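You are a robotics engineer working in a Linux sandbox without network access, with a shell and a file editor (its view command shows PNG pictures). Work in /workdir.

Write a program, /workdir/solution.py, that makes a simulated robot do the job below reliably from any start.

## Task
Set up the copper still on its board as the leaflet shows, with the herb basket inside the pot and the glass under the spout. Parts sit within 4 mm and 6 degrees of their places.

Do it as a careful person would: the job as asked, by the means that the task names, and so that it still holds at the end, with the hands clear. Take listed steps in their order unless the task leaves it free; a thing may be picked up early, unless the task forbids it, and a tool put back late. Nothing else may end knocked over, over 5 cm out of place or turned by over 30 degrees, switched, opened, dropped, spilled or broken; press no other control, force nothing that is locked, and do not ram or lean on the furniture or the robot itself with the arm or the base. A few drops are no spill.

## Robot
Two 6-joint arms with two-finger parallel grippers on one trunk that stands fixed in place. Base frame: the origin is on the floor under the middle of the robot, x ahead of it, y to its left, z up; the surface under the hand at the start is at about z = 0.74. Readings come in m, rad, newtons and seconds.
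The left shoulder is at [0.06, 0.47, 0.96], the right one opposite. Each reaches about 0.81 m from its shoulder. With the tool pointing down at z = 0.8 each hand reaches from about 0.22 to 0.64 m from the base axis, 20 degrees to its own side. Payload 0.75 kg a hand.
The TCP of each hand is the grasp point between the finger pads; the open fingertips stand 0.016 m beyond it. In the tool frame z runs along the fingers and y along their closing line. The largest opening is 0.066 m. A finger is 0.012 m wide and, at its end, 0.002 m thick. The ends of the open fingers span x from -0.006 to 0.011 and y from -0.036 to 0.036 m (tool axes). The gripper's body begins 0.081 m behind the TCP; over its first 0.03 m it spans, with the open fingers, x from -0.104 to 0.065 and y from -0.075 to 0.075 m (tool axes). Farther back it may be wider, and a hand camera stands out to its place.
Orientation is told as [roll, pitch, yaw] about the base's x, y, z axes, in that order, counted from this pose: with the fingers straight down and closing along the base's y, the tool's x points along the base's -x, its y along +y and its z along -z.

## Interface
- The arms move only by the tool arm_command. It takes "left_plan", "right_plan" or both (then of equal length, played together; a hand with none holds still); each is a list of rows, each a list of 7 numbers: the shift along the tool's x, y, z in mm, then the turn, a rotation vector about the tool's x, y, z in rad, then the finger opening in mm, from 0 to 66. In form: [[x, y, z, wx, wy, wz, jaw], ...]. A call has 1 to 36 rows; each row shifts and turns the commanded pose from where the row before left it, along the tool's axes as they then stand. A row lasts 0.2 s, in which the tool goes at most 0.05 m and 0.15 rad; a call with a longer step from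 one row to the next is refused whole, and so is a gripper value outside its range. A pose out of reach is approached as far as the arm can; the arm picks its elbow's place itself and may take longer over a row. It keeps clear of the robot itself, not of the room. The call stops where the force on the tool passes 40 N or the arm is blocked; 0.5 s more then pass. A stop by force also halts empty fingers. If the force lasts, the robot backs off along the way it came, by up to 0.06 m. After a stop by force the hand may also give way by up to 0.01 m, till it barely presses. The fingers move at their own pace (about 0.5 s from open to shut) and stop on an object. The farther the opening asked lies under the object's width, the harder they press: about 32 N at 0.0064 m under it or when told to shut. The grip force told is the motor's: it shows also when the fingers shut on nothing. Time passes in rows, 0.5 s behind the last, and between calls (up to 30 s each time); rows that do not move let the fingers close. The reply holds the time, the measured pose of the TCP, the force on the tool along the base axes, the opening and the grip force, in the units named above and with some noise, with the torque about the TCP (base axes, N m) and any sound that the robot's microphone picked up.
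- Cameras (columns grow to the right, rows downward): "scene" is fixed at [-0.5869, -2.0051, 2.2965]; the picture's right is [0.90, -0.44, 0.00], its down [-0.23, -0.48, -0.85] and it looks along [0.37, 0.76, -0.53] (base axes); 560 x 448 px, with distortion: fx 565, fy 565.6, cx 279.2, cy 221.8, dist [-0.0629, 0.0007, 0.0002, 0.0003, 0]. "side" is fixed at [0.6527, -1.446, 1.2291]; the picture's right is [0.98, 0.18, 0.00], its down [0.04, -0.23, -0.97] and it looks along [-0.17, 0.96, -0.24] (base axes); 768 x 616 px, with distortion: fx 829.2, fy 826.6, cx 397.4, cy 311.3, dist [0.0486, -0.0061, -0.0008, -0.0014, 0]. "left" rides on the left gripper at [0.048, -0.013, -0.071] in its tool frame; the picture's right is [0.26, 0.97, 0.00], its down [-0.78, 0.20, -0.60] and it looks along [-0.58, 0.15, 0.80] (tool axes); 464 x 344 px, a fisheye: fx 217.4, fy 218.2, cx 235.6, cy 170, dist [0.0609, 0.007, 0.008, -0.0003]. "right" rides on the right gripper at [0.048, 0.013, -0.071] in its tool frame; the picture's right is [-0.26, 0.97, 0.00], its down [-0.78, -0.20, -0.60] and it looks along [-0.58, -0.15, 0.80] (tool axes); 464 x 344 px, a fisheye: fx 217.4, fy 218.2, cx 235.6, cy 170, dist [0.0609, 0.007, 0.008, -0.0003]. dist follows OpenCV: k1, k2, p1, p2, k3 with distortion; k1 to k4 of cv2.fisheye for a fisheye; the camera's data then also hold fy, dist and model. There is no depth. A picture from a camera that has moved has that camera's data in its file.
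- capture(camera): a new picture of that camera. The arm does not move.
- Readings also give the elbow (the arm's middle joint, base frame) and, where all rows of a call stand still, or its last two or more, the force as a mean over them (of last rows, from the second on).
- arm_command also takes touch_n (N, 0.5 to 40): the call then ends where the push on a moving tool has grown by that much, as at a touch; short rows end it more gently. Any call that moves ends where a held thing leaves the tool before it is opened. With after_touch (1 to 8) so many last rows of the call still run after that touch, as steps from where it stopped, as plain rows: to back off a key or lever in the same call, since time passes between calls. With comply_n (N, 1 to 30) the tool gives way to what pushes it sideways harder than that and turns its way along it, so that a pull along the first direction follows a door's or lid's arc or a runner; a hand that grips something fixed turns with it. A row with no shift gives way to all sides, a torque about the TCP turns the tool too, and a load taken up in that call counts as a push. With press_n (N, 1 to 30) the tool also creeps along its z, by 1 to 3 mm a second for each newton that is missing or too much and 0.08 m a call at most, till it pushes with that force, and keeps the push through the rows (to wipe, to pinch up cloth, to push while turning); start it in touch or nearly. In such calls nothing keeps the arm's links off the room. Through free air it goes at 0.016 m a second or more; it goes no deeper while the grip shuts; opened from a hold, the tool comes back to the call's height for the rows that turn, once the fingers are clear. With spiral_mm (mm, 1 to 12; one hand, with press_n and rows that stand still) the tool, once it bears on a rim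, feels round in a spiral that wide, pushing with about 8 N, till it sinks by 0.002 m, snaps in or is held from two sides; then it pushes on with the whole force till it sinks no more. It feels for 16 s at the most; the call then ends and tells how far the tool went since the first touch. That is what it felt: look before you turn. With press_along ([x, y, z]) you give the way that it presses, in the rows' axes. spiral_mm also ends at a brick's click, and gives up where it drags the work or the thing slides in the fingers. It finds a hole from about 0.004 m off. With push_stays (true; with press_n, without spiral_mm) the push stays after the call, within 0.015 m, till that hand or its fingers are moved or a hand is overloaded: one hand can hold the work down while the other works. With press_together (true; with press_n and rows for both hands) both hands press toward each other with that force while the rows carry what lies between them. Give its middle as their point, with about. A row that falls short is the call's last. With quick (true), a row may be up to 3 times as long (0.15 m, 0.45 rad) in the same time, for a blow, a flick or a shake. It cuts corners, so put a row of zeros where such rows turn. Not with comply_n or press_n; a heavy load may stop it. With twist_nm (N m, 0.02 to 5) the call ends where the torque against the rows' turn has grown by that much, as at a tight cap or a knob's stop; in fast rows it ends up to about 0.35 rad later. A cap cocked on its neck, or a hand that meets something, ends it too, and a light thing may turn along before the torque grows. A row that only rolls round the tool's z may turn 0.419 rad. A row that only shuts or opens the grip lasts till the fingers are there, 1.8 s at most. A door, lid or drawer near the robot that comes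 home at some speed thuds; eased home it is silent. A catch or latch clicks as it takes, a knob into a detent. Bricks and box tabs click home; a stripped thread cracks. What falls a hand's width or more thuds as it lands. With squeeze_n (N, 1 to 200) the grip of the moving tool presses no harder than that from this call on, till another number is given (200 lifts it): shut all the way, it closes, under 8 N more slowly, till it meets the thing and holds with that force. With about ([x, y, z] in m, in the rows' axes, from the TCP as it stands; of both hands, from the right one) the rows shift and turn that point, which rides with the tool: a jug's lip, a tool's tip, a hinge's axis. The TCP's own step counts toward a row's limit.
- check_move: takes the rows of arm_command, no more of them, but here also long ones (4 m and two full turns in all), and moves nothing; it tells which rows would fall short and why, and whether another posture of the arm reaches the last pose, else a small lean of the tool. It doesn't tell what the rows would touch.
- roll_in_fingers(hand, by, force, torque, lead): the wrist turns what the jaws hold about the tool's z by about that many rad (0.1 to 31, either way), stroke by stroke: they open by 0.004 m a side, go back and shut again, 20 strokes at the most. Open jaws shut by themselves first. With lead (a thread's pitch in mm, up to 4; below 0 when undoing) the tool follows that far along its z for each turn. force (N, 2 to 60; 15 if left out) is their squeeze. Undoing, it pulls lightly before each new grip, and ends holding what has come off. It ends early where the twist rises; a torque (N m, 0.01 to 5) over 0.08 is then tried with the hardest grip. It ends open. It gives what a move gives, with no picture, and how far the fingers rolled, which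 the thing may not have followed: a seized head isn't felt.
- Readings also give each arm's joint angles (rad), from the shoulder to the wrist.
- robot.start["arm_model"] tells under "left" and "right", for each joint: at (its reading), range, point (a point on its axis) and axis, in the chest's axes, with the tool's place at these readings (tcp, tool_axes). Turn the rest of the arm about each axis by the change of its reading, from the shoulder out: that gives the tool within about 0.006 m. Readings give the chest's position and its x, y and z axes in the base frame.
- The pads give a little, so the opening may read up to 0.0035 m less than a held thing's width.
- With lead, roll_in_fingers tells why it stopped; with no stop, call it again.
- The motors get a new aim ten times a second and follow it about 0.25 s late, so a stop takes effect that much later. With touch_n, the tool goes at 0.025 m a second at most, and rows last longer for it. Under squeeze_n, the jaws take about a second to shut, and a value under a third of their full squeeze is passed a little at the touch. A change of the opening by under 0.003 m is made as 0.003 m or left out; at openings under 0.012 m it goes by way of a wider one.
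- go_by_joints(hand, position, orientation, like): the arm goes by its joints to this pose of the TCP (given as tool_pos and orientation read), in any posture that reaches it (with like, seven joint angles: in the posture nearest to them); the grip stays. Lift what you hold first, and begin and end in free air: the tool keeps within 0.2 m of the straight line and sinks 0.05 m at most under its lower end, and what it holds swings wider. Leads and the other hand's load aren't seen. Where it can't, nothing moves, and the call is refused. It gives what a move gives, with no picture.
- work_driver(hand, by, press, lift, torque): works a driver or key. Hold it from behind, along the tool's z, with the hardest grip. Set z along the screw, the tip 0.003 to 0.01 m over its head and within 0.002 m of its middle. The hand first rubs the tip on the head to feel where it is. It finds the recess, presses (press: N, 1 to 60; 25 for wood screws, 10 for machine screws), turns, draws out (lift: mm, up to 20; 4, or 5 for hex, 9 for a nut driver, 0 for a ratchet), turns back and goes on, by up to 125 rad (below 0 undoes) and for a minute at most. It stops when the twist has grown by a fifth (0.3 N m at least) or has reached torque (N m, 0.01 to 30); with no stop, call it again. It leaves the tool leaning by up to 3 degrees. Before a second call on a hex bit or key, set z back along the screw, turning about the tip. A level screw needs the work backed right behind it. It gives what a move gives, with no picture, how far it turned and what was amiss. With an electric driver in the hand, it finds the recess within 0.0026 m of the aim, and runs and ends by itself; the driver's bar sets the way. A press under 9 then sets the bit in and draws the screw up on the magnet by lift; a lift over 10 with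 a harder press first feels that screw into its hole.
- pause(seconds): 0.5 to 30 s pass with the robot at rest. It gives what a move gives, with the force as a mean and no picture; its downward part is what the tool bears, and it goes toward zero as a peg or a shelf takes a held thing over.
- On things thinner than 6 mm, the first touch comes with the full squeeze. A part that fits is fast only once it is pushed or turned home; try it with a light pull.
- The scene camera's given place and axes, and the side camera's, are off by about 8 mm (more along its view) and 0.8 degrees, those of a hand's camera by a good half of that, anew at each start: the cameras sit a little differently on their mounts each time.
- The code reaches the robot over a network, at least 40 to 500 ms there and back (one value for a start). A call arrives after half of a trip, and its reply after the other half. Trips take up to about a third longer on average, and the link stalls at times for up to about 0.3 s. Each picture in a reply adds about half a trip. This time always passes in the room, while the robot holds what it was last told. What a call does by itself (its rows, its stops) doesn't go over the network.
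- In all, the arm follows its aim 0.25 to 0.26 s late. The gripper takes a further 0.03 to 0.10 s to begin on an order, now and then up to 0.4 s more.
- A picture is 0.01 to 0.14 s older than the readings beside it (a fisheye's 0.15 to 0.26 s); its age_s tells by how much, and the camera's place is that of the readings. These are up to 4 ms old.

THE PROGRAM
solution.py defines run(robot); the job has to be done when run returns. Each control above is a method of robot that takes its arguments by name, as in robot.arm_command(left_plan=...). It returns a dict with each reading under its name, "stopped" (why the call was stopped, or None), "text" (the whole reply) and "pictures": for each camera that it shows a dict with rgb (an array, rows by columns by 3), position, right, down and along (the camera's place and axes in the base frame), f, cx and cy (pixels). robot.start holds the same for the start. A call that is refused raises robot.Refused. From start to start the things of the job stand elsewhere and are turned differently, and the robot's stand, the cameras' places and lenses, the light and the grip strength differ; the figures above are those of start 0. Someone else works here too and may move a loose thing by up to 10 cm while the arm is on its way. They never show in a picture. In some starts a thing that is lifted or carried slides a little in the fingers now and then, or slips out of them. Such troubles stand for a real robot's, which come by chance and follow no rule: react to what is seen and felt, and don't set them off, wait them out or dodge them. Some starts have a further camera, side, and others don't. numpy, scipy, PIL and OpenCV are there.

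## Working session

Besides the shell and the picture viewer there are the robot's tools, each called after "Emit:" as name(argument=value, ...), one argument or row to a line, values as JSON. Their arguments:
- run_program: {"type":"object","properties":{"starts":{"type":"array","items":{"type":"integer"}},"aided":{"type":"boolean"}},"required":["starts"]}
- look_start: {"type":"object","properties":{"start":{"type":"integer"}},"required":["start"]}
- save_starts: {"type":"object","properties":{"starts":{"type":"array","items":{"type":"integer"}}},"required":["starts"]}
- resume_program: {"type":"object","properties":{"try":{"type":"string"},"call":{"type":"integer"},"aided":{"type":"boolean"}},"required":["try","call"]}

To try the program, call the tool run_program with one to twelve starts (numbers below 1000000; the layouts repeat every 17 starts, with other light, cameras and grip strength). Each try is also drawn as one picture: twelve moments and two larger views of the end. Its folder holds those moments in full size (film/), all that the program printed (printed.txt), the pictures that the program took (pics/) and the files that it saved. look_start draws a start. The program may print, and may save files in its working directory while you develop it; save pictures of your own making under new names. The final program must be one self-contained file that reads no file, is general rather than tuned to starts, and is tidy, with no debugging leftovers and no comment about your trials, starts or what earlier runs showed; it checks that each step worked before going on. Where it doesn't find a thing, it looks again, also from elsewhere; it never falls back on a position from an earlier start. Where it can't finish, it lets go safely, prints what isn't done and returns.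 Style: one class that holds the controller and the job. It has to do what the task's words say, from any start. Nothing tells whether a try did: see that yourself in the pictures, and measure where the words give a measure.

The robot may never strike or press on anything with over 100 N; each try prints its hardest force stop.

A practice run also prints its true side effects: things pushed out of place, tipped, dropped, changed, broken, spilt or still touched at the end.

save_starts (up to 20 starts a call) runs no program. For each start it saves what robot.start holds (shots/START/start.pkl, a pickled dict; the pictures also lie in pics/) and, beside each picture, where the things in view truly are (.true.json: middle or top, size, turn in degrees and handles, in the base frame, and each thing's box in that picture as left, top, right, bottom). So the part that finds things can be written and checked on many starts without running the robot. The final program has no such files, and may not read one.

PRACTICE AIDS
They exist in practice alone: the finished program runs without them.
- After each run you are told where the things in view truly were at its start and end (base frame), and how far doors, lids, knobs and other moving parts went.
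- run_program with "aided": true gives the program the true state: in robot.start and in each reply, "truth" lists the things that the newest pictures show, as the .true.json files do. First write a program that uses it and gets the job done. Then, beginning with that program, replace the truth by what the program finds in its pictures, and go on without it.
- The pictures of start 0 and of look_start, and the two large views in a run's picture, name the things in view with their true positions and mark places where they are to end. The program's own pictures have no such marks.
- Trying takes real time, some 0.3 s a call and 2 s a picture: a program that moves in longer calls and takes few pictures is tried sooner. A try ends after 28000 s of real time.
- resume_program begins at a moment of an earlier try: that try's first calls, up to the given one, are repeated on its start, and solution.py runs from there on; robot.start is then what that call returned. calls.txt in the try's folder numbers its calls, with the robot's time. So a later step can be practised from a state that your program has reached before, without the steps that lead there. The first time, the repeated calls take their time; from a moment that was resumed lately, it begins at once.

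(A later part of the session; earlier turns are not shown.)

```bash
cd /workdir; cat src/3_arm.py src/4_vision.py
```

```text
# ---------------------------------------------------------------- the arms

HANDS = ("left", "right")
OTHER = {"left": "right", "right": "left"}
SIDE = {"left": 1, "right": -1}
SHOULDER = {hand: np.array([0.06, 0.47 * SIDE[hand], 0.96]) for hand in HANDS}
SENSE = {"left": np.array([-1, 1, 1, -1, 1, -1]), "right": np.ones(6)}
UPPER_ARM, FOREARM, WRIST = np.array([0.06, 0, 0.3]), 0.3, 0.2
CROOK = np.arctan2(UPPER_ARM[0], UPPER_ARM[2])
JOINT_LOW = np.array([-3.054, -1.815, 0.035, -3.054, -1.833, -3.054])
JOINT_HIGH = np.array([3.054, 1.222, 3.107, 3.054, 2.199, 3.054])
FINGERS_DOWN = np.diag([-1.0, 1, -1])
OPEN = 0.066


def aimed(azimuth, tilt):
    """Tool axes: fingers down, then tilted toward the azimuth; they close level."""
    return rotation([0, 0, azimuth]) @ rotation([0, -tilt, 0]) @ FINGERS_DOWN


def linkage(hand, joints):
    """The tool frame and, for each joint, its axis and a point on it."""
    q = joints * SENSE[hand]
    waist = rotation([0, 0, q[0]])
    elbow = SHOULDER[hand] + waist @ rotation([0, q[1], 0]) @ UPPER_ARM
    forearm = waist @ rotation([0, q[1] + q[2], 0])
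    wrist = elbow + FOREARM * forearm[:, 2]
    rolled = forearm @ rotation([0, 0, q[3]])
    axes = rolled @ rotation([0, q[4], 0]) @ rotation([0, 0, q[5]])
    return SimpleNamespace(
        tool=frame(wrist + WRIST * axes[:, 2], axes), elbow=elbow, wrist=wrist,
        axes=np.array([UP, waist[:, 1], waist[:, 1], forearm[:, 2], rolled[:, 1], axes[:, 2]]) * SENSE[hand][:, None],
        points=np.array([SHOULDER[hand], SHOULDER[hand], elbow, wrist, wrist, wrist]))


def joints_for(hand, tools):
    """The joint angles for tool frames, elbow up; an unreachable frame gives a straight arm."""
    wrist = tools[..., :3, 3] - WRIST * tools[..., :3, 2] - SHOULDER[hand]
    x, y, z = np.moveaxis(wrist, -1, 0)
    upper = np.linalg.norm(UPPER_ARM)
    bend = np.arccos(np.clip((x * x + y * y + z * z - upper ** 2 - FOREARM ** 2) / (2 * upper * FOREARM), -1, 1))
    waist = np.arctan2(y, x)
    pitch = np.arctan2(np.hypot(x, y), z) - np.arctan2(FOREARM * np.sin(bend), upper + FOREARM * np.cos(bend))
    cw, sw, cp, sp = np.cos(waist), np.sin(waist), np.cos(pitch + bend), np.sin(pitch + bend)
    forearm = np.stack([np.stack(row, -1) for row in
                        [(cw * cp, sw * cp, -sp), (-sw, cw, 0 * cw), (cw * sp, sw * sp, cp)]], -2)
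    rest = forearm @ tools[..., :3, :3]
    return SENSE[hand] * np.stack([
        waist, pitch - CROOK, bend + CROOK, np.arctan2(rest[..., 1, 2], rest[..., 0, 2]),
        np.arccos(np.clip(rest[..., 2, 2], -1, 1)), np.arctan2(rest[..., 2, 1], -rest[..., 2, 0])], -1)


def strain(joints, spare=0.0):
    """How awkward postures are: infinite at the limits, and near a straight elbow or wrist."""
    bend, wrist = joints[..., 2] - CROOK, joints[..., 4]
    room = np.minimum(joints - JOINT_LOW, JOINT_HIGH - joints).min(-1)
    cost = (6 * np.maximum(1.0 - bend, 0) ** 2 + 8 * np.maximum(0.55 - wrist, 0) ** 2
            + 4 * np.maximum(0.5 - room, 0) ** 2 + 0.03 * np.abs(joints[..., 3]) + 0.02 * np.abs(joints[..., 5]))
    return np.where((bend > 0.36 + spare) & (wrist > 0.2 + spare) & (room > 0.04 + spare), cost, np.inf)


def torques_of(chain, centre, mass):
    arms = centre - chain.points
    return 9.8 * mass * (chain.axes[:, 1] * arms[:, 0] - chain.axes[:, 0] * arms[:, 1])


def weight_torques(hand, chain):
    """What the weight of the links asks of each joint, in N m."""
    return (torques_of(chain, (SHOULDER[hand] + chain.elbow) / 2, 0.8) * (np.arange(6) < 2)
            + torques_of(chain, (chain.elbow + chain.wrist) / 2, 0.8) * (np.arange(6) < 3)
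            + torques_of(chain, apply(chain.tool, np.array([-0.01, 0, -0.12])), 0.7))


def servo_lag(weight, load):
    """How far a joint's aim has to lead it: the middle of its band of friction, and half that band's width."""
    middle = -np.array([0, 2, 2, 0, 1, 0]) - [0, 3.4, 3, 0, 0, 0] * weight - [0, 3.8, 4.4, 100, 27, 96] * load
    band = np.array([2.3, 7.5, 6.5, 2.5, 3, 1]) + [0, 1.85, 0, 0, 0, 0] * np.abs(weight + load)
    return middle / 1000, band / 1000


# The finger on the tool's +y side; y counts from the opening at the fingertips.
FINGER_PIECES = [
    [(-2, 0, 16), (8, 0, 16), (-2, 2, 16), (8, 2, 16), (19, 5.5, -38), (19, 25.7, -38),
     (-27, 7, -54), (-27, 14, -54), (-12, 26, -54), (19, 31, -54)],
    [(x, y, z) for x, z in [(19.5, -38), (24, -45), (26, -52), (24, -58), (0, -58)] for y in (6.5, 31)],
    [(x, y, z) for x in (-28, 20) for y in (7, 34) for z in (-54, -90)],
]
FINGER_EDGES = [  # two ends and the way out of the finger
    [(-1.8, 0, 16), (-26.9, 7, -53), (-1, -1, 0)],
    [(-2, 0, 16), (7.9, 0.1, 16), (0, -1, 1)],
    [(8, 2.1, 16), (18.6, 25.7, -37.9), (1, 1, 0.5)],
    [(9.7, 6.4, -43.6), (4.6, 3.5, -17), (-1, -1, 0)],
]


def finger(side):
    mirror = np.array([1, side, 1])
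    model = shape(*[convex(np.array(piece) * mirror) for piece in FINGER_PIECES])
    model.hulls = [np.concatenate([crease[0] for crease in s.creases]) for s in model.solids]
    return model


def finger_edges(width):
    """The straight edges of both fingers, by which a hand's camera finds its own place."""
    creases = [straight_crease(*(np.array([a, b]) * MM + [0, width / 2, 0]) * [1, side, 1],
                               np.array(out) * [1, side, 1], 1.5 * MM)
               for a, b, out in FINGER_EDGES for side in (1, -1)]
    model = shape(solid([], creases, None, np.zeros(3), np.zeros(3)))
    model.solids = ()
    return model


FINGER = {side: finger(side) for side in (1, -1)}
PALM_PIECES = [  # the rail, the wrist, the camera on its bracket, and the fisheye
    [(x, y, z) for x in (-32, 28) for y in (-75, 75) for z in (-100, -81)],
    [(x, y, z) for x in (-32, 28) for y in (-30, 30) for z in (-215, -100)],
    [(x, y, z) for x, z in [(-30, -112), (-30, -146), (-100, -100), (-112, -128), (-75, -146)] for y in (-23, 23)],
    [(x, y, z) for x, z in [(66, -79), (56, -66), (28, -80), (28, -90), (50, -89)] for y in (-24, 24)],
]
PALM = shape(*map(convex, PALM_PIECES))
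PALM_CORNERS = np.concatenate(PALM_PIECES) * MM
FINGER_CORNERS = np.concatenate(FINGER_PIECES) * MM


def hand_pieces(tool, width):
    """The shapes of a hand, each with its frame."""
    return [(PALM, tool)] + [(FINGER[side], tool @ frame([0, side * width / 2, 0])) for side in (1, -1)]


FINGER_DISTANCE = distance_table(FINGER[1], 1.5 * MM)
PALM_DISTANCE = distance_table(PALM, 2 * MM)


def hand_room(tool, width, points):
    """The least distance of points from a hand."""
    local = apply(inverse(tool), points)
    local = local[((local > PALM.low - 0.03) & (local < [0.095, 0.105, 0.045])).all(1)]
    if not len(local):
        return 0.03
    beside = np.c_[local[:, 0], np.abs(local[:, 1]) - width / 2, local[:, 2]]
    return min(PALM_DISTANCE(local).min(), FINGER_DISTANCE(beside).min())


def finger_corners(width):
    corners = FINGER_CORNERS + [0, width / 2, 0]
    return np.r_[corners, corners * [1, -1, 1]]


# ---------------------------------------------------------------- pictures

def project(lens, points):
    """Fisheye pixels of points given in the camera's frame."""
    radius = np.hypot(points[..., 0], points[..., 1]) + 1e-12
    angle = np.arctan2(radius, points[..., 2])
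    a2, (k1, k2, k3, k4) = angle * angle, (float(k) for k in lens["dist"])
    scale = angle * (1 + a2 * (k1 + a2 * (k2 + a2 * (k3 + a2 * k4)))) / radius
    return np.stack([lens["f"] * scale * points[..., 0] + lens["cx"],
                     lens["fy"] * scale * points[..., 1] + lens["cy"]], -1)


def camera_frame(picture):
    axes = np.transpose([picture["right"], picture["down"], picture["along"]])
    return frame(picture["position"], Rotation.from_matrix(axes).as_matrix())


def sample(image, pixels, how=cv2.INTER_LINEAR):
    return cv2.remap(image, pixels.astype(np.float32), None, how)


def make_view(picture):
    image = picture["rgb"].astype(np.float32)
    rows, columns = np.indices(image.shape[:2])
    lit = np.hypot(columns - picture["cx"], rows - picture["cy"]) < 1.17 * picture["f"]
    lit[:2], lit[-2:], lit[:, :2], lit[:, -2:] = False, False, False, False
    return SimpleNamespace(lens=picture, image=image, usable=lit.astype(np.uint8), edges={})


def mask_fingers(view, mount, width):
    hidden = np.zeros_like(view.usable)
    for model, pose in hand_pieces(inverse(mount), width)[1:]:
        for hull in model.hulls:
            pixels = np.round(project(view.lens, apply(pose, hull))).astype(np.int32)
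            cv2.fillConvexPoly(hidden, cv2.convexHull(pixels), 1)
    view.usable = view.usable & (1 - cv2.dilate(hidden, np.ones((5, 5))))
    view.edges = {}


def in_view(view, points):
    """Which points, given in the camera's frame, fall on usable pixels."""
    if not len(points):
        return np.zeros(0, bool)
    return sample(view.usable, project(view.lens, points)[None], cv2.INTER_NEAREST)[0] > 0


def visible_edges(view, model, pose, others, spacing=3.0):
    """Unhidden edge points of a shape at `pose` in the camera's frame, and their normals."""
    eye = inverse(pose)[:3, 3]
    points, normals, outward = contour(model, eye)
    keep = np.flatnonzero(in_view(view, apply(pose, points)))
    lifted = points + 0.45 * MM * outward + 0.3 * MM * normals + 1.2 * MM * unit(eye - points)
    keep = keep[~blocked(model, eye, lifted[keep])]
    cells = (project(view.lens, apply(pose, points[keep])) / spacing).astype(int) @ [1, 4096]
    keep = keep[np.unique(cells, return_index=True)[1]]
    for other, other_pose, margin in others:
        step = inverse(other_pose) @ pose
        keep = keep[~blocked(other, apply(step, eye), apply(step, lifted[keep]), margin)]
    return points[keep], normals[keep]


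def edge_strength(view, blur):
    """How near each pixel lies to an edge, from 0 to 1, for eight directions of its normal."""
    if blur not in view.edges:
        smooth = cv2.GaussianBlur(view.image, None, 0.7)
        dx, dy = (cv2.Sobel(smooth, cv2.CV_32F, 1 - k, k, scale=1 / 8) for k in (0, 1))
        xx, xy, yy = (dx * dx).sum(2), (dx * dy).sum(2), (dy * dy).sum(2)
        size, angle = np.sqrt(xx + yy), np.arctan2(2 * xy, xx - yy) / 2
        pixels = np.dstack(np.indices(size.shape)[::-1])
        step = np.dstack([np.cos(angle), np.sin(angle)])
        crest = (size >= sample(size, pixels + step)) & (size >= sample(size, pixels - step)) & (view.usable > 0)
        layers = []
        for k in range(8):
            along = crest & (np.abs(wrapped(angle - k * np.pi / 8, np.pi)) < 0.33)
            near = [cv2.distanceTransform((~(along & (size > level))).astype(np.uint8), cv2.DIST_L2, 3)
                    for level in (5, 12)]
            layers.append(np.minimum(near, 1e3))
        for width in (1.3, 3.0):
            view.edges[width] = np.exp(-0.5 * (np.array(layers) / width) ** 2).mean(1)
    return view.edges[blur]


def edge_scores(view, pose, points, normals, twists, blur):
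    """The mean edge strength under a contour, for each of many twists of its pose."""
    turns = pose[:3, :3] @ Rotation.from_rotvec(twists[:, 3:]).as_matrix()
    moved = (points @ turns.transpose(0, 2, 1) + apply(pose, twists[:, None, :3])).astype(np.float32)
    across = project(view.lens, apply(pose, points + MM * normals)) - project(view.lens, apply(pose, points))
    layer = np.round(np.arctan2(across[:, 1], across[:, 0]) / (np.pi / 8)).astype(int) % 8
    pixels = np.clip(np.round(project(view.lens, moved)).astype(int), 0, np.array(view.usable.shape[::-1]) - 1)
    return edge_strength(view, blur)[layer, pixels[..., 1], pixels[..., 0]].mean(1)


def edge_candidates(view, pose, points, normals, reach):
    """For each contour point, the offsets in pixels and the weights of the picture's edges across it."""
    ray = unit(apply(pose, points))
    across = normals @ pose[:3, :3].T
    along = np.cross(ray, across)
    steps = np.arange(-reach - 1, reach + 1.01, 0.5)
    line = ray[:, None] + steps[:, None] / view.lens["f"] * across[:, None]
    pixels = [project(view.lens, line + s / view.lens["f"] * along[:, None]) for s in (-1, 0, 1)]
    colours = sum(sample(view.image, p, cv2.INTER_CUBIC) for p in pixels) / 3
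    slope = np.linalg.norm(colours[:, 2:] - colours[:, :-2], axis=-1)
    before, peak, after = slope[:, :-2], slope[:, 1:-1], slope[:, 2:]
    offsets = steps[2:-2] + 0.25 * (before - after) / np.minimum(before - 2 * peak + after, -1e-6)
    usable = sample(view.usable, pixels[1], cv2.INTER_NEAREST)[:, 2:-2] > 0
    peak = np.where((peak > before) & (peak >= after) & usable, peak, 0)
    best = np.argsort(-peak, 1)[:, :3]
    peak = np.take_along_axis(peak, best, 1)
    weights = np.minimum(peak / 16, 1) ** 2 * np.sqrt(peak / (peak[:, :1] + 1e-6))
    return np.take_along_axis(offsets, best, 1), weights


def pixel_slopes(view, pose, points, normals):
    """How far each contour point moves across its edge, in pixels, for a twist of the pose."""
    scale = view.lens["f"] / np.linalg.norm(apply(pose, points), axis=1)
    return scale[:, None] * np.c_[normals, np.cross(points, normals)]


def coarse_twist(view, pose, points, normals, prior, doubt):
    """Searches the twists that the prior allows for the one that lays the contour on edges."""
    random = np.random.default_rng(0)
    pick = random.permutation(len(points))[:140]
    root = np.linalg.cholesky(prior)
    draws = random.normal(size=(int(np.clip(60 * doubt ** 1.5, 200, 3000)), 6)) * 1.3
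    draws[0] = 0
    scatter = min(0.5, 3 / doubt)
    for blur in (3.0, 3.0, 3.0, 1.3, 1.3):
        scores = edge_scores(view, pose, points[pick], normals[pick], draws @ root.T, blur)
        best = draws[np.argsort(0.002 * (draws ** 2).sum(1) - scores)[:12]]
        draws = np.r_[best, np.repeat(best, 25, 0) + scatter * random.normal(size=(300, 6))]
        scatter *= 0.7
    return root @ best[0]


def fit_shape(view, model, pose, prior, others=()):
    """Fits a shape's pose in the camera's frame to the picture's edges, given a covariance for it."""
    points, normals = visible_edges(view, model, pose, others)
    if len(points) < 14:
        return None
    slopes = pixel_slopes(view, pose, points, normals)
    doubt = np.sqrt(((slopes @ prior) * slopes).sum(1).mean())
    start, stiffness = pose, np.linalg.inv(prior)
    stages = [(3, (1.3, 0.9, 0.7, 0.7))]
    if doubt > 1.5:
        pose = pose @ nudge(coarse_twist(view, pose, points, normals, prior, doubt))
        stages = [(6, (3, 2.2, 1.6))] * (2 if doubt > 8 else 1) + stages
    for reach, widths in stages:
        if pose is not start:
            points, normals = visible_edges(view, model, pose, others)
            if len(points) < 14:
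                return None
        offsets, weights = edge_candidates(view, pose, points, normals, reach)
        # A seventh unknown lets the whole outline swell, as blur and glare make it do.
        slopes = np.c_[pixel_slopes(view, pose, points, normals), np.ones(len(points))]
        step, so_far = np.zeros(7), gap(start, pose)
        for width in widths:
            match = weights * np.exp(-0.5 * ((offsets - (slopes @ step)[:, None]) / width) ** 2)
            trust = match.sum(1) / (match.sum(1) + 0.15)
            target = (match * offsets).sum(1) / (match.sum(1) + 1e-9)
            weighted = slopes.T * trust / (0.4 + width) ** 2
            information = weighted @ slopes + np.diag([0, 0, 0, 0, 0, 0, 16])
            step = np.linalg.solve(information + block_diag(stiffness, 0),
                                   weighted @ target - np.r_[stiffness @ so_far, 0])
        pose = pose @ nudge(step[:6])
    total = gap(start, pose)
    return SimpleNamespace(
        pose=pose, count=len(points), support=np.minimum(match.sum(1), 1).mean(), pull=stiffness @ total,
        surprise=np.sqrt(total @ stiffness @ total), doubt=doubt,
        information=information[:6, :6] - np.outer(information[6, :6], information[6, :6]) / information[6, 6])


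# Colours against the table's: log(red / green), log(green / blue), log(brightness), and their deviations.
COLOURS = {
    "dark wood": [(0.27, 0.19, -0.5), (0.08, 0.1, 0.3)],
    "pale wood": [(0.16, 0.27, 0.0), (0.06, 0.08, 0.25)],
    "copper": [(0.52, 0.42, -0.55), (0.17, 0.15, 0.6)],
    "brass": [(0.18, 0.65, -0.42), (0.09, 0.22, 0.5)],
    "iron": [(0.02, 0.0, -1.0), (0.08, 0.08, 0.35)],
    "green": [(-0.27, 0.09, -0.33), (0.13, 0.1, 0.3)],
    "white": [(-0.05, -0.08, 0.38), (0.07, 0.08, 0.15)],
}
CELL = 4 * MM


def colour_features(view):
    """The picture's colours against those of the bare table, or None if it shows too little table."""
    smooth = np.log(cv2.GaussianBlur(view.image, None, 0.8) + 8)
    table = np.mgrid[0.28:0.72:0.01, -0.6:0.6:0.01, TABLE:1:1].reshape(3, -1).T
    table = apply(inverse(view.camera), table)
    table = table[in_view(view, table)]
    if len(table) < 100:
        return None
    colours = sample(smooth, project(view.lens, table)[None])[0]
    tint = np.ptp(colours, axis=1)
    red, green, blue = np.moveaxis(smooth - np.median(colours[tint < np.percentile(tint, 60)], 0), -1, 0)
    return np.dstack([red - green, green - blue, (red + green + blue) / 3])


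def colour_volumes(views, colours, low, high):
    """For each colour, how much the views show it along their rays through each cell over the table."""
    size = np.ceil((high - low) / CELL).astype(int)
    cells = (np.indices(size).reshape(3, -1).T * CELL + low).astype(np.float32)
    sums = {colour: np.zeros(size, np.float32) for colour in colours}
    weights = np.full(size, 0.1, np.float32)
    for view in views:
        features = colour_features(view)
        if features is None:
            continue
        local = apply(inverse(view.camera).astype(np.float32), cells).reshape(size[0], -1, 3)
        pixels = project(view.lens, local)
        weight = (sample(view.usable, pixels, cv2.INTER_NEAREST) / (0.4 + 8 * (local ** 2).sum(-1))).reshape(size)
        weights += weight
        for colour in colours:
            mean, deviation = np.float32(COLOURS[colour])
            likeness = np.exp(-0.25 * (((features - mean) / deviation) ** 4).sum(-1) ** 0.7).astype(np.float32)
            sums[colour] += weight * sample(likeness, pixels).reshape(size)
    return {colour: total / weights for colour, total in sums.items()}


def likely_places(model, stances, volume, low, count):
    """The poses at which a shape is best filled by a colour and not surrounded by it."""
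    random = np.random.default_rng(0)
    around = random.uniform(model.low - 0.014, model.high + 0.014, (3000, 3))
    around = around[np.abs(distance_to(model, around) - 0.011) < 0.003][:150]
    inside = random.uniform(model.low, model.high, (40000, 3))
    inside = inside[distance_to(model, inside) < 0][:150]
    pad = int(np.linalg.norm(np.maximum(model.high, -model.low)) / CELL) + 6
    layers = np.ascontiguousarray(np.pad(volume, [(pad, pad), (pad, pad), (0, 0)]).transpose(2, 0, 1))
    rows, columns, levels = volume.shape
    scores = np.zeros((len(stances), rows, columns), np.float32)
    for score, stance in zip(scores, stances):
        for points, sign in ((inside, 1), (around, -1)):
            cells = np.round((apply(stance, points) - UP * low[2]) / CELL).astype(int)
            cells = cells[(cells[:, 2] >= 0) & (cells[:, 2] < levels)]
            for i, j, k in cells:
                score += sign / len(cells) * layers[k, pad + i:pad + i + rows, pad + j:pad + j + columns]
    places = []
    while len(places) < count and scores.max() > 0.03:
        best, i, j = np.unravel_index(scores.argmax(), scores.shape)
        places.append((scores[best, i, j], frame([low[0] + i * CELL, low[1] + j * CELL, 0]) @ stances[best]))
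        alike = [np.linalg.norm(gap(stances[best], stance)[3:]) < 0.4 for stance in stances]
        scores[alike, max(i - 5, 0):i + 6, max(j - 5, 0):j + 6] = 0
    return places
```

```bash
cd /workdir; cat src/5_grasps.py src/6a_belief.py
```

```text
# ---------------------------------------------------------------- grasps and viewpoints

PAD = np.array([3, 0, 9]) * MM  # where in the tool frame a part is gripped
BACK_OFF = 0.05
HOVER = 0.018
STOPOVER_COST = 2.0
TABLE_EDGE = 0.22
AZIMUTHS = np.arange(0, 360, 7.5) * DEG
TILTS = np.arange(-15, 91, 7.5) * DEG


def grasp_at(point, axes):
    return frame(np.array(point) * MM, axes) @ frame(-PAD)


def upright_grasps(height, width, cost=0.0, round_part=True):
    """Grasps on an upright cylinder. Those of one kind are the same grasp if the part is turned."""
    return [(grasp_at((0, 0, height), aimed(azimuth, tilt)), width, (height, tilt, round_part or azimuth), cost)
            for azimuth in AZIMUTHS for tilt in TILTS]


def ring_grasps(radius, height, width):
    """Grasps across the wall of a ring that stands on three legs."""
    return [(grasp_at((radius * np.cos(angle), radius * np.sin(angle), height), aimed(angle + side * np.pi / 2, tilt)),
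             width, (tilt, side, i % (len(AZIMUTHS) // 3)), 0.5 * tilt ** 2)
            for i, angle in enumerate(AZIMUTHS) for side in (1, -1) for tilt in TILTS]


def bar_grasps(point, width, cost):
    """Grasps on a level bar that runs along x."""
    grasps = []
    for azimuth in AZIMUTHS[::2]:
        for tilt in TILTS[TILTS > 0]:
            along = aimed(azimuth, tilt)[:, 2]
            for side in (1, -1):
                closing = side * unit(np.cross(along, [1, 0, 0]))
                if abs(along[0]) < 0.93:
                    grasps.append((grasp_at(point, np.c_[np.cross(closing, along), closing, along]), width,
                                   (tilt, azimuth, side, point[0]), cost + 0.4 * along[0] ** 2))
    return grasps


def part(name, grasps, mass, centre, support, seat, entry, leads=((0, 0, 0),), play=8):
    """A part goes `entry` deep into its seat, its `leads` first. Each finger stands `play` off before it shuts."""
    frames, widths, kinds, costs = zip(*grasps)
    index = {kind: i for i, kind in enumerate(dict.fromkeys(kinds))}
    widths = np.array(widths) * MM
    return SimpleNamespace(
        name=name, frames=np.array(frames), width=widths, opening=np.minimum(widths + 2 * play * MM, OPEN),
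        kind=np.array([index[kind] for kind in kinds]), cost=np.array(costs, float), checked=False, mass=mass,
        centre=np.array(centre) * MM, support=support, seat=np.array(seat) * MM, entry=entry * MM,
        leads=np.array(leads) * MM)


PARTS = {entry.name: entry for entry in [  # in the order of the leaflet
    part("burner", upright_grasps(20, 47.8) + upright_grasps(24, 47.8, 0.5), 0.08, (0, 0, 15), "board", (*POT_AT, 16), 5.5, play=6),
    part("trivet", ring_grasps(46, 60.5, 8), 0.12, (0, 0, 52), "board", (*POT_AT, 16), 7,
         [(*leg, 0) for leg in LEGS]),
    part("pot", upright_grasps(93, 51.6), 0.25, (0, 0, 42), "trivet", (0, 0, 65), 1),
    part("basket", upright_grasps(59, 13.8), 0.03, (0, 0, 25), "pot", (0, 0, 65), 39),
    part("head", upright_grasps(92, 21), 0.12, (0, 0, 42), "pot", (0, 0, 90), 16),
    part("glass", upright_grasps(46, 41.3) + upright_grasps(54, 42.3, 0.4), 0.04, (0, 0, 24), "board", (*GLASS_AT, 16), 5.5, play=6),
    part("cooler", upright_grasps(90, 17.8, round_part=False), 0.25, (0, -2, 35), "board", (*COOLER_AT, 100), 16,
         [(0, 20, 0), (0, -20, 0)]),
    part("pipe", bar_grasps((52, 0, 119), 10.4, 0), 0.07, (55, 0, 92), "head", (0, 0, 10), 17,
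         [(0, 0, 74.4), (PIPE_SPAN, 0, 0)]),
    part("thermometer", upright_grasps(40, 34), 0.02, (0, 0, 36), "pipe", (0, 0, 103), 33, play=6),
]}


def backed(tool, distance=BACK_OFF):
    return tool @ frame(-UP * distance)


def same_turns(name):
    """The turns about its upright that leave a part as it is."""
    return [spin(angle) for angle in (np.arange(0, 6.28, PERIOD[name]) if name in PERIOD else AZIMUTHS)]


def best_of_kind(name, costs):
    """For each grasp, the least cost among those of its kind."""
    kinds = PARTS[name].kind
    least = np.full(kinds.max() + 1, np.inf)
    np.minimum.at(least, kinds, costs)
    return least[kinds]


def graspable(name):
    """A part's grasps, with those ruled out in which the hand would meet the part itself."""
    grasps, cloud = PARTS[name], SHAPES[name].cloud
    if not grasps.checked:
        for i, tool in enumerate(grasps.frames):
            way_in = [hand_room(backed(tool, back), grasps.opening[i], cloud) for back in (0, 0.012, 0.025)]
            if hand_room(tool, grasps.width[i] + 4 * MM, cloud) < 0 or min(way_in) < 2 * MM:
                grasps.cost[i] = np.inf
        grasps.checked = True
    return grasps


def free_air(points, fence=0.70):
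    """The least distance of points from the table, the robot's platform and the leaflet's stand."""
    x, y, z = points.T
    leaflet = np.maximum(0.87 * (fence + 0.55 * (z - TABLE) - x), np.abs(y) - 0.42)
    return min(z.min() - TABLE, np.maximum(x - 0.22, z - 0.91).min(), leaflet.min(), 0.84 - x.max())


def arm_cloud(hand, tool, width, step=3):
    """Points on the surface of a whole arm."""
    chain = linkage(hand, joints_for(hand, tool))
    links = np.r_[np.linspace(SHOULDER[hand], chain.elbow, 12), np.linspace(chain.elbow, chain.wrist, 16)]
    around = unit(np.delete(np.indices((3, 3, 3)).reshape(3, -1).T - 1.0, 13, 0)) * 0.04
    return np.concatenate([(links[:, None] + around).reshape(-1, 3)]
                          + [apply(pose, model.cloud[::step]) for model, pose in hand_pieces(tool, width)])


def room(hand, tool, width, scene, load=None):
    """The least distance of a hand, its forearm and its load (a shape and its pose in the hand) from all else."""
    least = min(hand_room(tool, width, scene), free_air(apply(tool, finger_corners(width)), 0.8),
                free_air(apply(tool, PALM_CORNERS)))
    high = scene[scene[:, 2] > 0.9]
    if len(high):
        chain = linkage(hand, joints_for(hand, tool))
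        along = chain.wrist - chain.elbow
        nearest = chain.elbow + np.outer(np.clip((high - chain.elbow) @ along / FOREARM ** 2, 0, 1.05), along)
        least = min(least, np.linalg.norm(high - nearest, axis=1).min() - 0.04)
    if load:
        model, pose = load[0], tool @ load[1]
        local = apply(inverse(pose), scene)
        local = local[((local > model.low - 0.03) & (local < model.high + 0.03)).all(1)]
        least = min(least, distance_to(model, local).min(initial=0.03), free_air(apply(pose, model.cloud[::4]), 0.8))
    return least


def viewpoints(mount, target, distances):
    """Tool frames from which the camera has a target over the fingers, and the ways in which it then looks."""
    axes = np.array([aimed(azimuth, tilt) for azimuth in AZIMUTHS[::2] for tilt in TILTS[2::2]])
    rays = [mount[:3, :3] @ unit(np.array([side, -0.35, 1])) for side in (-0.55, 0, 0.55)]
    axes, ways = np.tile(axes, (len(rays), 1, 1)), np.concatenate([axes @ ray for ray in rays])
    tools = np.tile(np.eye(4), (len(distances), len(axes), 1, 1))
    tools[..., :3, :3] = axes
    tools[..., :3, 3] = target - np.multiply.outer(distances, ways) - axes @ mount[:3, 3]
    return tools.reshape(-1, 4, 4), np.tile(ways, (len(distances), 1)), np.repeat(distances, len(axes))


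# ---------------------------------------------------------------- the job

# Expected errors of an arm: its base, joint zeros, joint sag per N m, joint play, flange,
# a wander that changes with the posture, and the camera's mount.
ARM_ERRORS = block_diag(spread(12, 0.5), np.diag((np.array([1.5, 2.5, 2, 2.5, 3.5, 2.5]) * DEG) ** 2),
                        np.diag((np.array([0.01, 0.4, 0.4, 1.5, 2, 1]) * DEG) ** 2),
                        np.diag((np.array([0.01, 0.01, 0.01, 0.3, 0.3, 0.3]) * DEG) ** 2),
                        spread(1.5, 0.3), spread(0.7, 0.2), spread(5, 0.5))
PICTURE_ERROR = spread(0.15, 0.1)
SEEN = 0.55  # the share of a part's outline that a picture has to bear out
SEEN_BY = {"thermometer": 0.45}
PARK = {hand: frame([0.3, 0.44 * SIDE[hand], 1.1], aimed(-0.15 * SIDE[hand], 0.3)) for hand in HANDS}
# The left hand's places for a first look round: x, y, z, azimuth and tilt. The first ones face the table's middle.
SURVEY = [(0.47, 0.17, 0.99, -85, 25), (0.39, 0.1, 0.99, -45, 22), (0.36, 0.02, 0.99, -10, 28),
          (0.37, 0.2, 0.97, -15, 3), (0.42, 0.27, 0.97, 55, 15), (0.39, 0.42, 0.97, 10, 5), (0.54, 0.2, 0.97, -5, 25),
          (0.57, 0.43, 0.97, 0, 18), (0.56, 0.38, 0.97, -115, 12), (0.38, 0.4, 0.97, -90, 15)]


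class Failure(Exception):
    """A step cannot go on as planned."""


class Lost(Failure):
    """A part is not where it was thought to be."""


class StillBuilder:
    """Controls both arms and builds the still."""

    def __init__(self, robot):
        self.robot = robot
        self.reading = robot.start
        self.slot = {hand: 42 * i + np.arange(42) for i, hand in enumerate(HANDS)}
        self.slot.update({name: 84 + 6 * i + np.arange(6) for i, name in enumerate(SHAPES)})
        self.anchor = {}  # poses of the known parts: in the room, or in the tool frame while held
        self.held_by = {}
        self.clarity = {}
        self.seated = set()
        self.joints = {hand: self.read_joints(hand) for hand in HANDS}
        self.width = {hand: self.reading[hand + "_grip_width"] for hand in HANDS}
        self.jaw = dict.fromkeys(HANDS, OPEN)
        self.command = {hand: self.read_pose(hand) for hand in HANDS}
        self.lag = {hand: np.zeros((2, 6)) for hand in HANDS}
        self.rated_mount = {hand: inverse(self.read_pose(hand)) @ camera_frame(self.reading["pictures"][hand])
                            for hand in HANDS}
        self.forget()

    # ------------------------------------------------------------ what is known

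    def forget(self):
        self.state = np.zeros(84 + 6 * len(SHAPES))
        self.doubt = block_diag(ARM_ERRORS, ARM_ERRORS, np.zeros((6 * len(SHAPES),) * 2))

    def read_pose(self, hand):
        axes = Rotation.from_euler("xyz", self.reading[hand + "_orientation"]).as_matrix() @ FINGERS_DOWN
        return frame(self.reading[hand + "_tool_pos"], axes)

    def read_joints(self, hand):
        return joints_for(hand, self.read_pose(hand))

    def arm_errors(self, hand):
        return self.state[self.slot[hand]].reshape(7, 6)

    def load_of(self, hand):
        return next((name for name, holder in self.held_by.items() if holder == hand), None)

    def load_torques(self, hand, chain):
        name = self.load_of(hand)
        if name is None:
            return np.zeros(6)
        return torques_of(chain, apply(chain.tool @ self.anchor[name], PARTS[name].centre), PARTS[name].mass)

    def joint_slack(self, hand, joints):
        """What the arm's weight adds to its joints, and the two terms that it is made of."""
        _, _, sag, play, *_ = self.arm_errors(hand)
        chain = linkage(hand, joints)
        torque = weight_torques(hand, chain) + self.load_torques(hand, chain)
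        side = np.tanh(torque / 0.04)
        return sag * torque + play * side, torque, side

    def arm_base(self, hand):
        return frame(SHOULDER[hand]) @ nudge(self.arm_errors(hand)[0]) @ frame(-SHOULDER[hand])

    def tool_slopes(self, hand, joints=None):
        """The true tool frame, and its twist for a change of the state."""
        joints = self.joints[hand] if joints is None else joints
        _, zero, _, _, flange, wander, _ = self.arm_errors(hand)
        slack, torque, side = self.joint_slack(hand, joints + zero)
        chain = linkage(hand, joints + zero + slack)
        axes = chain.tool[:3, :3]
        by_joint = np.c_[np.cross(chain.axes, chain.tool[:3, 3] - chain.points) @ axes, chain.axes @ axes].T
        slopes = np.zeros((6, len(self.state)))
        slopes[:, self.slot[hand][:36]] = np.c_[carried(frame(-SHOULDER[hand]) @ chain.tool), by_joint,
                                                by_joint * torque, by_joint * side, np.eye(6), np.eye(6)]
        return self.arm_base(hand) @ chain.tool @ nudge(flange + wander), slopes

    def tool(self, hand, joints=None):
        return self.tool_slopes(hand, joints)[0]

    def mount(self, hand):
        return self.rated_mount[hand] @ nudge(self.arm_errors(hand)[6])

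    def camera_slopes(self, hand):
        tool, slopes = self.tool_slopes(hand)
        slopes = carried(self.mount(hand)) @ slopes
        slopes[:, self.slot[hand][36:]] = np.eye(6)
        return tool @ self.mount(hand), slopes

    def own_pose(self, name):
        return self.anchor[name] @ nudge(self.state[self.slot[name]])

    def part_slopes(self, name):
        pose, slopes = self.own_pose(name), np.zeros((6, len(self.state)))
        if name in self.held_by:
            tool, slopes = self.tool_slopes(self.held_by[name])
            pose, slopes = tool @ pose, carried(pose) @ slopes
        slopes[:, self.slot[name]] = np.eye(6)
        return pose, slopes

    def pose(self, name):
        return self.part_slopes(name)[0]

    def seen_from(self, hand, name):
        """A part's pose in a camera's frame, and its twist for a change of the state."""
        camera, camera_slopes = self.camera_slopes(hand)
        pose, slopes = self.part_slopes(name)
        pose = inverse(camera) @ pose
        return pose, slopes - carried(pose) @ camera_slopes

    def fingers_from(self, hand):
        pose, slopes = inverse(self.mount(hand)), np.zeros((6, len(self.state)))
        slopes[:, self.slot[hand][36:]] = -carried(pose)
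        return pose, slopes

    def believe(self, name, pose, covariance, hand=None):
        """Starts a part's estimate anew, in the room or in a hand."""
        slot = self.slot[name]
        self.anchor[name], self.state[slot] = pose, 0
        self.doubt[slot], self.doubt[:, slot] = 0, 0
        self.doubt[np.ix_(slot, slot)] = covariance
        self.held_by.pop(name, None)
        if hand:
            self.held_by[name] = hand

    def loosen(self, name, covariance):
        self.doubt[np.ix_(self.slot[name], self.slot[name])] += covariance

    def moved_to(self, hand, joints):
        """Notes new joint readings; the arm's wander renews with the way it has gone."""
        kept = np.exp(-np.linalg.norm(joints - self.joints[hand]) / 0.6)
        slot = self.slot[hand][30:36]
        self.state[slot] *= kept
        self.doubt[slot] *= kept
        self.doubt[:, slot] *= kept
        self.doubt[np.ix_(slot, slot)] += (1 - kept ** 2) * ARM_ERRORS[30:36, 30:36]
        self.joints[hand] = joints

    def absorb(self, fit, predict):
        """Iterated Kalman update with a fit; `predict` gives the fitted pose and its slopes from the state."""
        before = self.state.copy()
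        for _ in range(3 if fit.doubt > 5 else 1):
            pose, slopes = predict()
            shared = self.doubt @ slopes.T
            gain = shared @ np.linalg.inv(np.eye(6) + fit.information @ (slopes @ shared + PICTURE_ERROR))
            miss = gap(pose, fit.pose) + slopes @ (self.state - before)
            self.state = before + gain @ (fit.information @ miss + fit.pull)
        self.doubt = self.doubt - gain @ fit.information @ shared.T
        self.doubt = (self.doubt + self.doubt.T) / 2

    def screens(self, hand, without=()):
        """Everything that may hide a part from a hand's camera, in that camera's frame."""
        back = inverse(self.camera_slopes(hand)[0])
        other = OTHER[hand]
        return ([(SHAPES[name], back @ self.pose(name), 0.3 * MM) for name in self.anchor if name not in without]
                + [(model, back @ pose, 2 * MM) for model, pose in hand_pieces(self.tool(other), self.width[other])])

    def study_fingers(self, hand, view):
        pose, slopes = self.fingers_from(hand)
        fit = fit_shape(view, finger_edges(self.width[hand]), pose, slopes @ self.doubt @ slopes.T + PICTURE_ERROR)
        if fit and fit.support > SEEN:
            self.absorb(fit, lambda: self.fingers_from(hand))

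    def study(self, hand, view, names=None):
        """Fits the known parts to a picture, the largest first, and tells for each that is in view how it went."""
        def apparent_size(name):
            middle = apply(self.seen_from(hand, name)[0], (SHAPES[name].low + SHAPES[name].high) / 2)
            return np.linalg.norm(SHAPES[name].high - SHAPES[name].low) / np.linalg.norm(middle)

        sizes = {name: apparent_size(name) for name in self.anchor if names is None or name in names}
        fits = {}
        for name in sorted((name for name in sizes if sizes[name] > 0.16), key=lambda name: -sizes[name]):
            pose, slopes = self.seen_from(hand, name)
            if in_view(view, apply(pose, SHAPES[name].cloud)).mean() < 0.08:
                continue
            fit = fit_shape(view, SHAPES[name], pose, slopes @ self.doubt @ slopes.T + PICTURE_ERROR,
                            self.screens(hand, [name]))
            if fit and fit.count >= 20:
                fit.good = fit.support > SEEN_BY.get(name, SEEN) and fit.surprise < 9
                if fit.good:
                    self.absorb(fit, lambda: self.seen_from(hand, name))
                fits[name] = fit
        return fits

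    def picture(self, hand):
        """Takes a picture; the view keeps the posture in which it was taken."""
        picture = self.robot.capture(camera=hand)["pictures"][hand]
        self.moved_to(hand, joints_for(hand, camera_frame(picture) @ inverse(self.rated_mount[hand])))
        view = make_view(picture)
        view.hand, view.joints = hand, dict(self.joints)
        return view

    def look(self, hand, names=None):
        view = self.picture(hand)
        mask_fingers(view, self.mount(hand), self.width[hand])
        view.fits = self.study(hand, view, names)
        view.camera = self.camera_slopes(hand)[0]
        return view
```

```bash
cd /workdir; cat src/6b_find.py src/6c_move.py
```

```text
    # ------------------------------------------------------------ finding things

    def rate_place(self, name, pose, views, slack):
        """Fits a part near a pose in the views that show it best. Gives their support and the fitted pose."""
        model, shown = SHAPES[name], []
        for view in views:
            local = inverse(view.camera) @ pose
            share = in_view(view, apply(local, model.cloud[::5])).mean()
            if share > 0.35:
                shown.append((share ** 2 / np.linalg.norm(local[:3, 3]), len(shown), view))
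        views = [view for _, _, view in sorted(shown, reverse=True)[:6]]
        screens = [[(SHAPES[other], inverse(view.camera) @ self.pose(other), 2 * MM)
                    for other in self.anchor if other != name] for view in views]
        fits = []
        for view, others in zip(views, screens):
            prior = self.resting_doubt(name, pose, slack, 1.2 * slack) + spread(0.35 * slack, 0.06 * slack)
            fit = fit_shape(view, model, inverse(view.camera) @ pose, prior, others)
            if fit and fit.count >= 25:
                fits.append((fit.support, view.camera @ fit.pose))
            if len(fits) == 3 or len(fits) == 2 and max(fits[0][0], fits[1][0]) < 0.4:
                break
        if not fits:
            return 0, pose
        found = np.median([gap(pose, fitted) for _, fitted in fits], 0)
        scatter = np.mean([np.linalg.norm(gap(pose, fitted)[:3] - found[:3]) for _, fitted in fits])
        fitted = pose @ nudge(found)
        pose = frame([*fitted[:2, 3], pose[2, 3]]) @ spin(heading(fitted @ inverse(pose))) @ frame(axes=pose[:3, :3])
        support = np.mean([support for support, _ in fits])
        return support - 25 * max(scatter - 2 * MM, 0) - 0.04 * (3 - len(fits)), pose

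    def best_turn(self, name, pose, views):
        """Turns a nearly round part so that its legs or its spout lie on edges. Also tells how clearly."""
        angles = turns_of(name, 5 * DEG)
        scores = np.zeros(len(angles))
        thin = shape(*SHAPES[name].solids[1:] if name == "trivet" else SHAPES[name].solids[2:])
        for view in views:
            local = inverse(view.camera) @ pose
            if np.linalg.norm(local[:3, 3]) > 0.5 or in_view(view, apply(local, SHAPES[name].cloud[::5])).mean() < 0.5:
                continue
            others = [(SHAPES[other], inverse(view.camera) @ self.pose(other), MM)
                      for other in self.anchor if other != name]
            fit = fit_shape(view, shape(SHAPES[name].solids[0]), local, spread([3, 3, 2], [0.5, 0.5, 0.01]), others)
            if not fit or fit.support < 0.45:
                continue
            for i, angle in enumerate(angles):
                turned_pose = fit.pose @ spin(angle)
                points, normals = visible_edges(view, thin, turned_pose,
                                                others + [(shape(SHAPES[name].solids[0]), fit.pose, MM)], 2.0)
                if len(points):
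                    strength = edge_scores(view, turned_pose, points, normals, np.zeros((1, 6)), 1.3)[0]
                    scores[i] += len(points) * (strength - 0.3)
        best = scores.argmax()
        rival = scores[np.abs(wrapped(angles - angles[best], PERIOD[name])) > 25 * DEG].max()
        return pose @ spin(angles[best]), scores[best] - max(rival, 0)

    def resting_doubt(self, name, pose, shift, turn):
        """The covariance of a part that lies on the table, given deviations in mm and degrees along the table."""
        loose = 1.5 if name == "pipe" or lean(pose) > 0.2 else 0.1
        turn = turn if name in PERIOD or lean(pose) > 0.2 else 0.01
        back = block_diag(pose[:3, :3].T, pose[:3, :3].T)
        return back @ spread([shift, shift, loose], [loose, loose, turn]) @ back.T

    def search(self, names, views, centre=None, slack=4.0):
        """Looks for parts in views whose cameras are known, all over the table or round a centre."""
        low, high = np.array([0.2, -0.68, TABLE + 2 * MM]), np.array([0.86, 0.68, TABLE + 0.15])
        if centre is not None:
            low[:2], high[:2] = centre[:2] - 0.24, centre[:2] + 0.24
        volumes = colour_volumes(views, {COLOUR_OF[name] for name in names}, low, high)
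        for name in names:
            foot = frame(UP * (TABLE + (PIPE_ON_REST if name == "pipe" else 0)))
            angles = turns_of(name, 6 * DEG) if name in ("board", "rest", "pipe") else [0]
            best, found = 0, None
            for score, pose in likely_places(SHAPES[name], [foot @ spin(a) for a in angles], volumes[COLOUR_OF[name]],
                                             low, 16 if name == "thermometer" else 6):
                if self.overlaps(name, pose):
                    continue
                support, pose = self.rate_place(name, pose, views, slack)
                if support > SEEN_BY.get(name, SEEN) - 0.05 and support + 0.3 * score > best:
                    best, found = support + 0.3 * score, pose
            if found is not None:
                if name in ("trivet", "cooler"):
                    found, self.clarity[name] = self.best_turn(name, found, views)
                self.believe(name, found, self.resting_doubt(name, found, 4, 4))

    def overlaps(self, name, pose):
        """Whether a part at this pose would stand inside another."""
        cloud = apply(pose, SHAPES[name].cloud[::3])
        return any((distance_to(SHAPES[other], apply(inverse(self.pose(other)), cloud), MM) < -2 * MM).mean() > 0.12
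                   for other in self.anchor if other != name)

    def replay(self, views, names):
        """Fits parts to earlier views, then gives each view its camera anew. Tells how well the fits were borne out."""
        now, supports = dict(self.joints), []
        for view in views:
            for hand in HANDS:
                self.moved_to(hand, view.joints[hand])
            fits = self.study(view.hand, view, names)
            supports += [fit.support for fit in fits.values() if fit.good]
        for view in views:
            self.moved_to(view.hand, view.joints[view.hand])
            view.camera = self.camera_slopes(view.hand)[0]
        for hand in HANDS:
            self.moved_to(hand, now[hand])
        return sum(supports)

    def find_board(self, views):
        """Tries the likely places of the board in turn; the arms' errors are not known yet."""
        before = self.state.copy(), self.doubt.copy()
        best = (0, None, *before)
        low, high = np.array([0.25, -0.45, TABLE + 2 * MM]), np.array([0.8, 0.45, TABLE + 0.13])
        volume = colour_volumes(views, ["dark wood"], low, high)["dark wood"]
        stances = [frame(UP * TABLE) @ spin(angle) for angle in turns_of("board", 6 * DEG)]
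        for _, pose in likely_places(SHAPES["board"], stances, volume, low, 5):
            for pose in (pose, pose @ spin(np.pi)):
                for order in (views, views[::-1]):
                    self.state, self.doubt = before[0].copy(), before[1].copy()
                    self.believe("board", pose, self.resting_doubt("board", pose, 15, 5))
                    score = self.replay(order, ["board"])
                    if score > best[0]:
                        best = score, pose, self.state, self.doubt
                    if best[0] > 0.62 * len(views):
                        self.anchor["board"], self.state, self.doubt = best[1:]
                        return
        if best[0] < 0.35 * len(views):
            self.anchor.pop("board", None)
            self.state, self.doubt = before
            raise Failure("the board was not found")
        self.anchor["board"], self.state, self.doubt = best[1:]

    def make_sense(self, views, middle):
        """Finds the board in the views of the table's middle, and then all else."""
        for view in middle:
            self.study_fingers(view.hand, view)
        for view in views:
            mask_fingers(view, self.mount(view.hand), OPEN)
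        self.replay(views, [])
        self.find_board(middle)
        self.replay([view for view in views if not any(view is other for other in middle)], ["board"])
        self.replay(views, [])
        for _ in range(2):
            missing = [name for name in COLOUR_OF if name not in self.anchor]
            self.search(missing, views)
            self.replay(views, missing)

    # ------------------------------------------------------------ moving

    def postures(self, hand, tools):
        """The true joint angles for true tool frames."""
        return joints_for(hand, inverse(self.arm_base(hand)) @ tools)

    def strains(self, hand, tools, spare=0.0):
        return strain(self.postures(hand, tools) - self.arm_errors(hand)[1], spare)

    def reading_for(self, hand, tool):
        """The joint readings at which the tool is truly at a frame."""
        _, zero, _, _, flange, wander, _ = self.arm_errors(hand)
        true = joints = self.postures(hand, tool @ inverse(nudge(flange + wander)))
        for _ in range(2):
            joints = true - self.joint_slack(hand, joints)[0]
        return joints - zero

    def aim_for(self, hand, joints, way):
        """The commanded frame that brings the joints to these readings, each going its way (-1, 0 or 1)."""
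        chain = linkage(hand, joints)
        middle, band = servo_lag(weight_torques(hand, chain), self.load_torques(hand, chain))
        rising, falling = self.lag[hand]
        return linkage(hand, joints + middle + way * band + ((1 + way) * rising + (1 - way) * falling) / 2).tool

    def note(self, reply):
        self.reading = reply
        for hand in HANDS:
            self.moved_to(hand, self.read_joints(hand))
            self.width[hand] = reply[hand + "_grip_width"]

    def send(self, hand, aims, **options):
        """Plays commanded frames as rows; tells whether the arm went all the way."""
        frames = [self.command[hand]]
        for aim in aims:
            frames += between(frames[-1], aim, 0.048, 0.145)
        for first in range(0, len(frames) - 1, 36):
            batch = frames[first:first + 37]
            rows = [[*(gap(a, b) / [MM, MM, MM, 1, 1, 1]).tolist(), float(self.jaw[hand] / MM)]
                    for a, b in zip(batch, batch[1:])]
            self.note(self.robot.arm_command(**{hand + "_plan": rows}, **options))
            self.command[hand] = batch[-1]
            if self.reading["stopped"] or "out of reach" in self.reading["text"]:
                self.command[hand] = self.read_pose(hand)
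                return False
        return True

    def drive(self, hand, stages, pace=1.0, learn=True):
        """Moves through stages of true tool frames, easing in and out of each, and comes to rest at the last."""
        aims, joints = [], self.joints[hand]
        for stage in stages:
            path = np.array([joints] + [self.reading_for(hand, tool) for tool in stage])
            tools = [linkage(hand, q).tool for q in path]
            steps = [np.linalg.norm(gap(a, b).reshape(2, 3), axis=1) / [0.034, 0.12] for a, b in zip(tools, tools[1:])]
            length = np.r_[0, np.cumsum(np.max(steps, 1) + 1e-9)]
            t = np.linspace(0, 1, int(1.5 * length[-1] / pace) + 2)
            rows = np.transpose([np.interp(length[-1] * t * t * (3 - 2 * t), length, column) for column in path.T])
            ways = np.sign(np.diff(rows, axis=0)) * (np.ptp(rows, axis=0) > 0.0006)
            aims += [self.aim_for(hand, q, way) for q, way in zip(rows[1:], ways)]
            joints = rows[-1]
        if not self.send(hand, aims + [aims[-1]] * 2 + [self.aim_for(hand, joints, 0)]):
            raise Failure(f"the {hand} arm was stopped")
        if learn:
            miss = np.clip(joints - self.joints[hand], -0.03, 0.03)
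            self.lag[hand] += 0.7 * miss * np.array([ways[-1] > 0, ways[-1] < 0])

    def glide(self, hand, tool, pace=0.5, learn=True):
        """Moves the tool on a straight line."""
        self.drive(hand, [between(self.tool(hand), tool, 0.008, 0.05)], pace, learn)

    def settle(self, hand, tool, tolerance, pace=0.5):
        """Glides to a frame, and makes up for what the soft joints fell short of it."""
        for _ in range(4):
            self.glide(hand, tool, pace)
            if np.linalg.norm(gap(self.tool(hand), tool) * [1, 1, 1, 0.05, 0.05, 0.05]) < tolerance:
                break

    def set_jaw(self, hand, opening, **options):
        self.jaw[hand] = float(np.clip(opening, 0, OPEN))
        self.send(hand, [self.command[hand]] * 3, **options)

    def take_control(self, hand):
        """Sets the commanded frame, which rows only change, to a known one."""
        aim = self.aim_for(hand, self.joints[hand], 0)
        self.note(self.robot.go_by_joints(
            hand=hand, position=aim[:3, 3].tolist(), like=np.insert(self.joints[hand], 2, 0).tolist(),
            orientation=Rotation.from_matrix(aim[:3, :3] @ FINGERS_DOWN).as_euler("xyz").tolist()))
        self.command[hand] = aim

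    # ------------------------------------------------------------ routes

    def clouds(self, without=()):
        """Points on all parts that stand on the table."""
        return np.concatenate([np.array([[0, 0, TABLE]])] + [
            apply(self.pose(name), SHAPES[name].cloud) for name in self.anchor
            if name not in without and name not in self.held_by])

    def scene(self, hand, without=()):
        """Points on everything that a hand has to keep clear of."""
        other, load = OTHER[hand], self.load_of(OTHER[hand])
        scene = np.r_[self.clouds(without), arm_cloud(other, self.tool(other), self.width[other])]
        return scene if load is None or load in without else np.r_[scene, apply(self.pose(load), SHAPES[load].cloud)]

    def sweep(self, hand, start, goal):
        """Tool frames on the way by the joints, or None; a load is tipped no more than both ends ask for."""
        first, last = self.postures(hand, np.array([start, goal]))
        base, tools = self.arm_base(hand), []
        for t in np.linspace(0, 1, int(np.abs((last - first) * [1, 1, 1, 0.5, 0.5, 0.4]).max() / 0.03) + 2)[1:]:
            tool = base @ linkage(hand, first + t * (last - first)).tool
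            if self.load_of(hand):
                up = tool[:3, :3] @ unit((1 - t) * start[2, :3] + t * goal[2, :3])
                upright = rotation(unit(np.cross(up, UP)) * np.arccos(np.clip(up[2], -1, 1))) @ tool[:3, :3]
                tool = frame(apply(tool, -UP * WRIST), upright) @ frame(UP * WRIST)
            tools.append(tool)
        steps = np.abs(np.diff(np.r_[[first], self.postures(hand, np.array(tools))], axis=0))
        smooth = np.isfinite(self.strains(hand, np.array(tools), -0.1)[2:]).all() and steps.max() < 0.25
        return tools if smooth else None

    def escapes(self, hand, tool):
        """Frames above a tool frame and drawn back from it."""
        inward = unit((SHOULDER[hand] - apply(tool, -UP * WRIST)) * [1, 1, 0])
        shifts = [(0.04, 0), (0.09, 0), (0.16, 0), (0.05, 0.04), (0.11, 0.06), (0.19, 0.08), (0.27, 0.13), (0.02, 0.1),
                  (0.1, 0.17)]
        tools = np.array([frame(UP * up + inward * back) @ tool for up, back in shifts] + [backed(tool, 0.07)])
        return list(tools[np.isfinite(self.strains(hand, tools))])

    def route(self, hand, goal, margin=0.02):
        """Stages from here to a goal: the shortest way over a few frames whose sweeps are free. None if there is none."""
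        start, scene, name = self.tool(hand), self.scene(hand), self.load_of(hand)
        load = name and (SHAPES[name], self.own_pose(name))
        nodes = [start, goal, *self.escapes(hand, start), *self.escapes(hand, goal)] + [PARK[hand]] * (not name)
        width = max(self.width[hand], self.jaw[hand])
        ends = [(end, room(hand, end, width, scene, load)) for end in (start, goal)]

        def is_free(tool):
            needed = min(clear - 1.5 * MM + 0.2 * np.linalg.norm(gap(end, tool) * [1, 1, 1, 0.1, 0.1, 0.1])
                         for end, clear in ends)
            return room(hand, tool, width, scene, load) >= min(margin, needed)

        joints = self.postures(hand, np.array(nodes))
        lengths = np.linalg.norm((joints[:, None] - joints) * [1, 1, 1, 0.3, 0.3, 0.2], axis=-1) + 0.08
        for i, node in enumerate(nodes[2:], 2):
            if not is_free(node):
                lengths[i], lengths[:, i] = np.inf, np.inf
        sweeps = {}
        while True:
            before = dijkstra(lengths, indices=0, return_predecessors=True)[1]
            if before[1] < 0:
                return None
            legs = [(before[1], 1)]
            while legs[0][0] != 0:
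                legs.insert(0, (before[legs[0][0]], legs[0][0]))
            for leg in (leg for leg in legs if leg not in sweeps):
                tools = self.sweep(hand, nodes[leg[0]], nodes[leg[1]])
                if tools is None or not all(is_free(tool) for tool in tools[1::4] + tools):
                    lengths[leg] = np.inf
                    break
                sweeps[leg] = tools
            else:
                return [sweeps[leg] for leg in legs]

    def travel(self, hand, goal):
        stages = self.route(hand, goal) or self.route(hand, goal, 0.008)
        if stages is None:
            raise Failure(f"the {hand} arm finds no free way")
        self.drive(hand, stages, 0.75 if self.load_of(hand) else 1.0)

    def park(self, hand):
        if np.linalg.norm(gap(self.tool(hand), PARK[hand])[:3]) > 0.03:
            self.travel(hand, PARK[hand])
```

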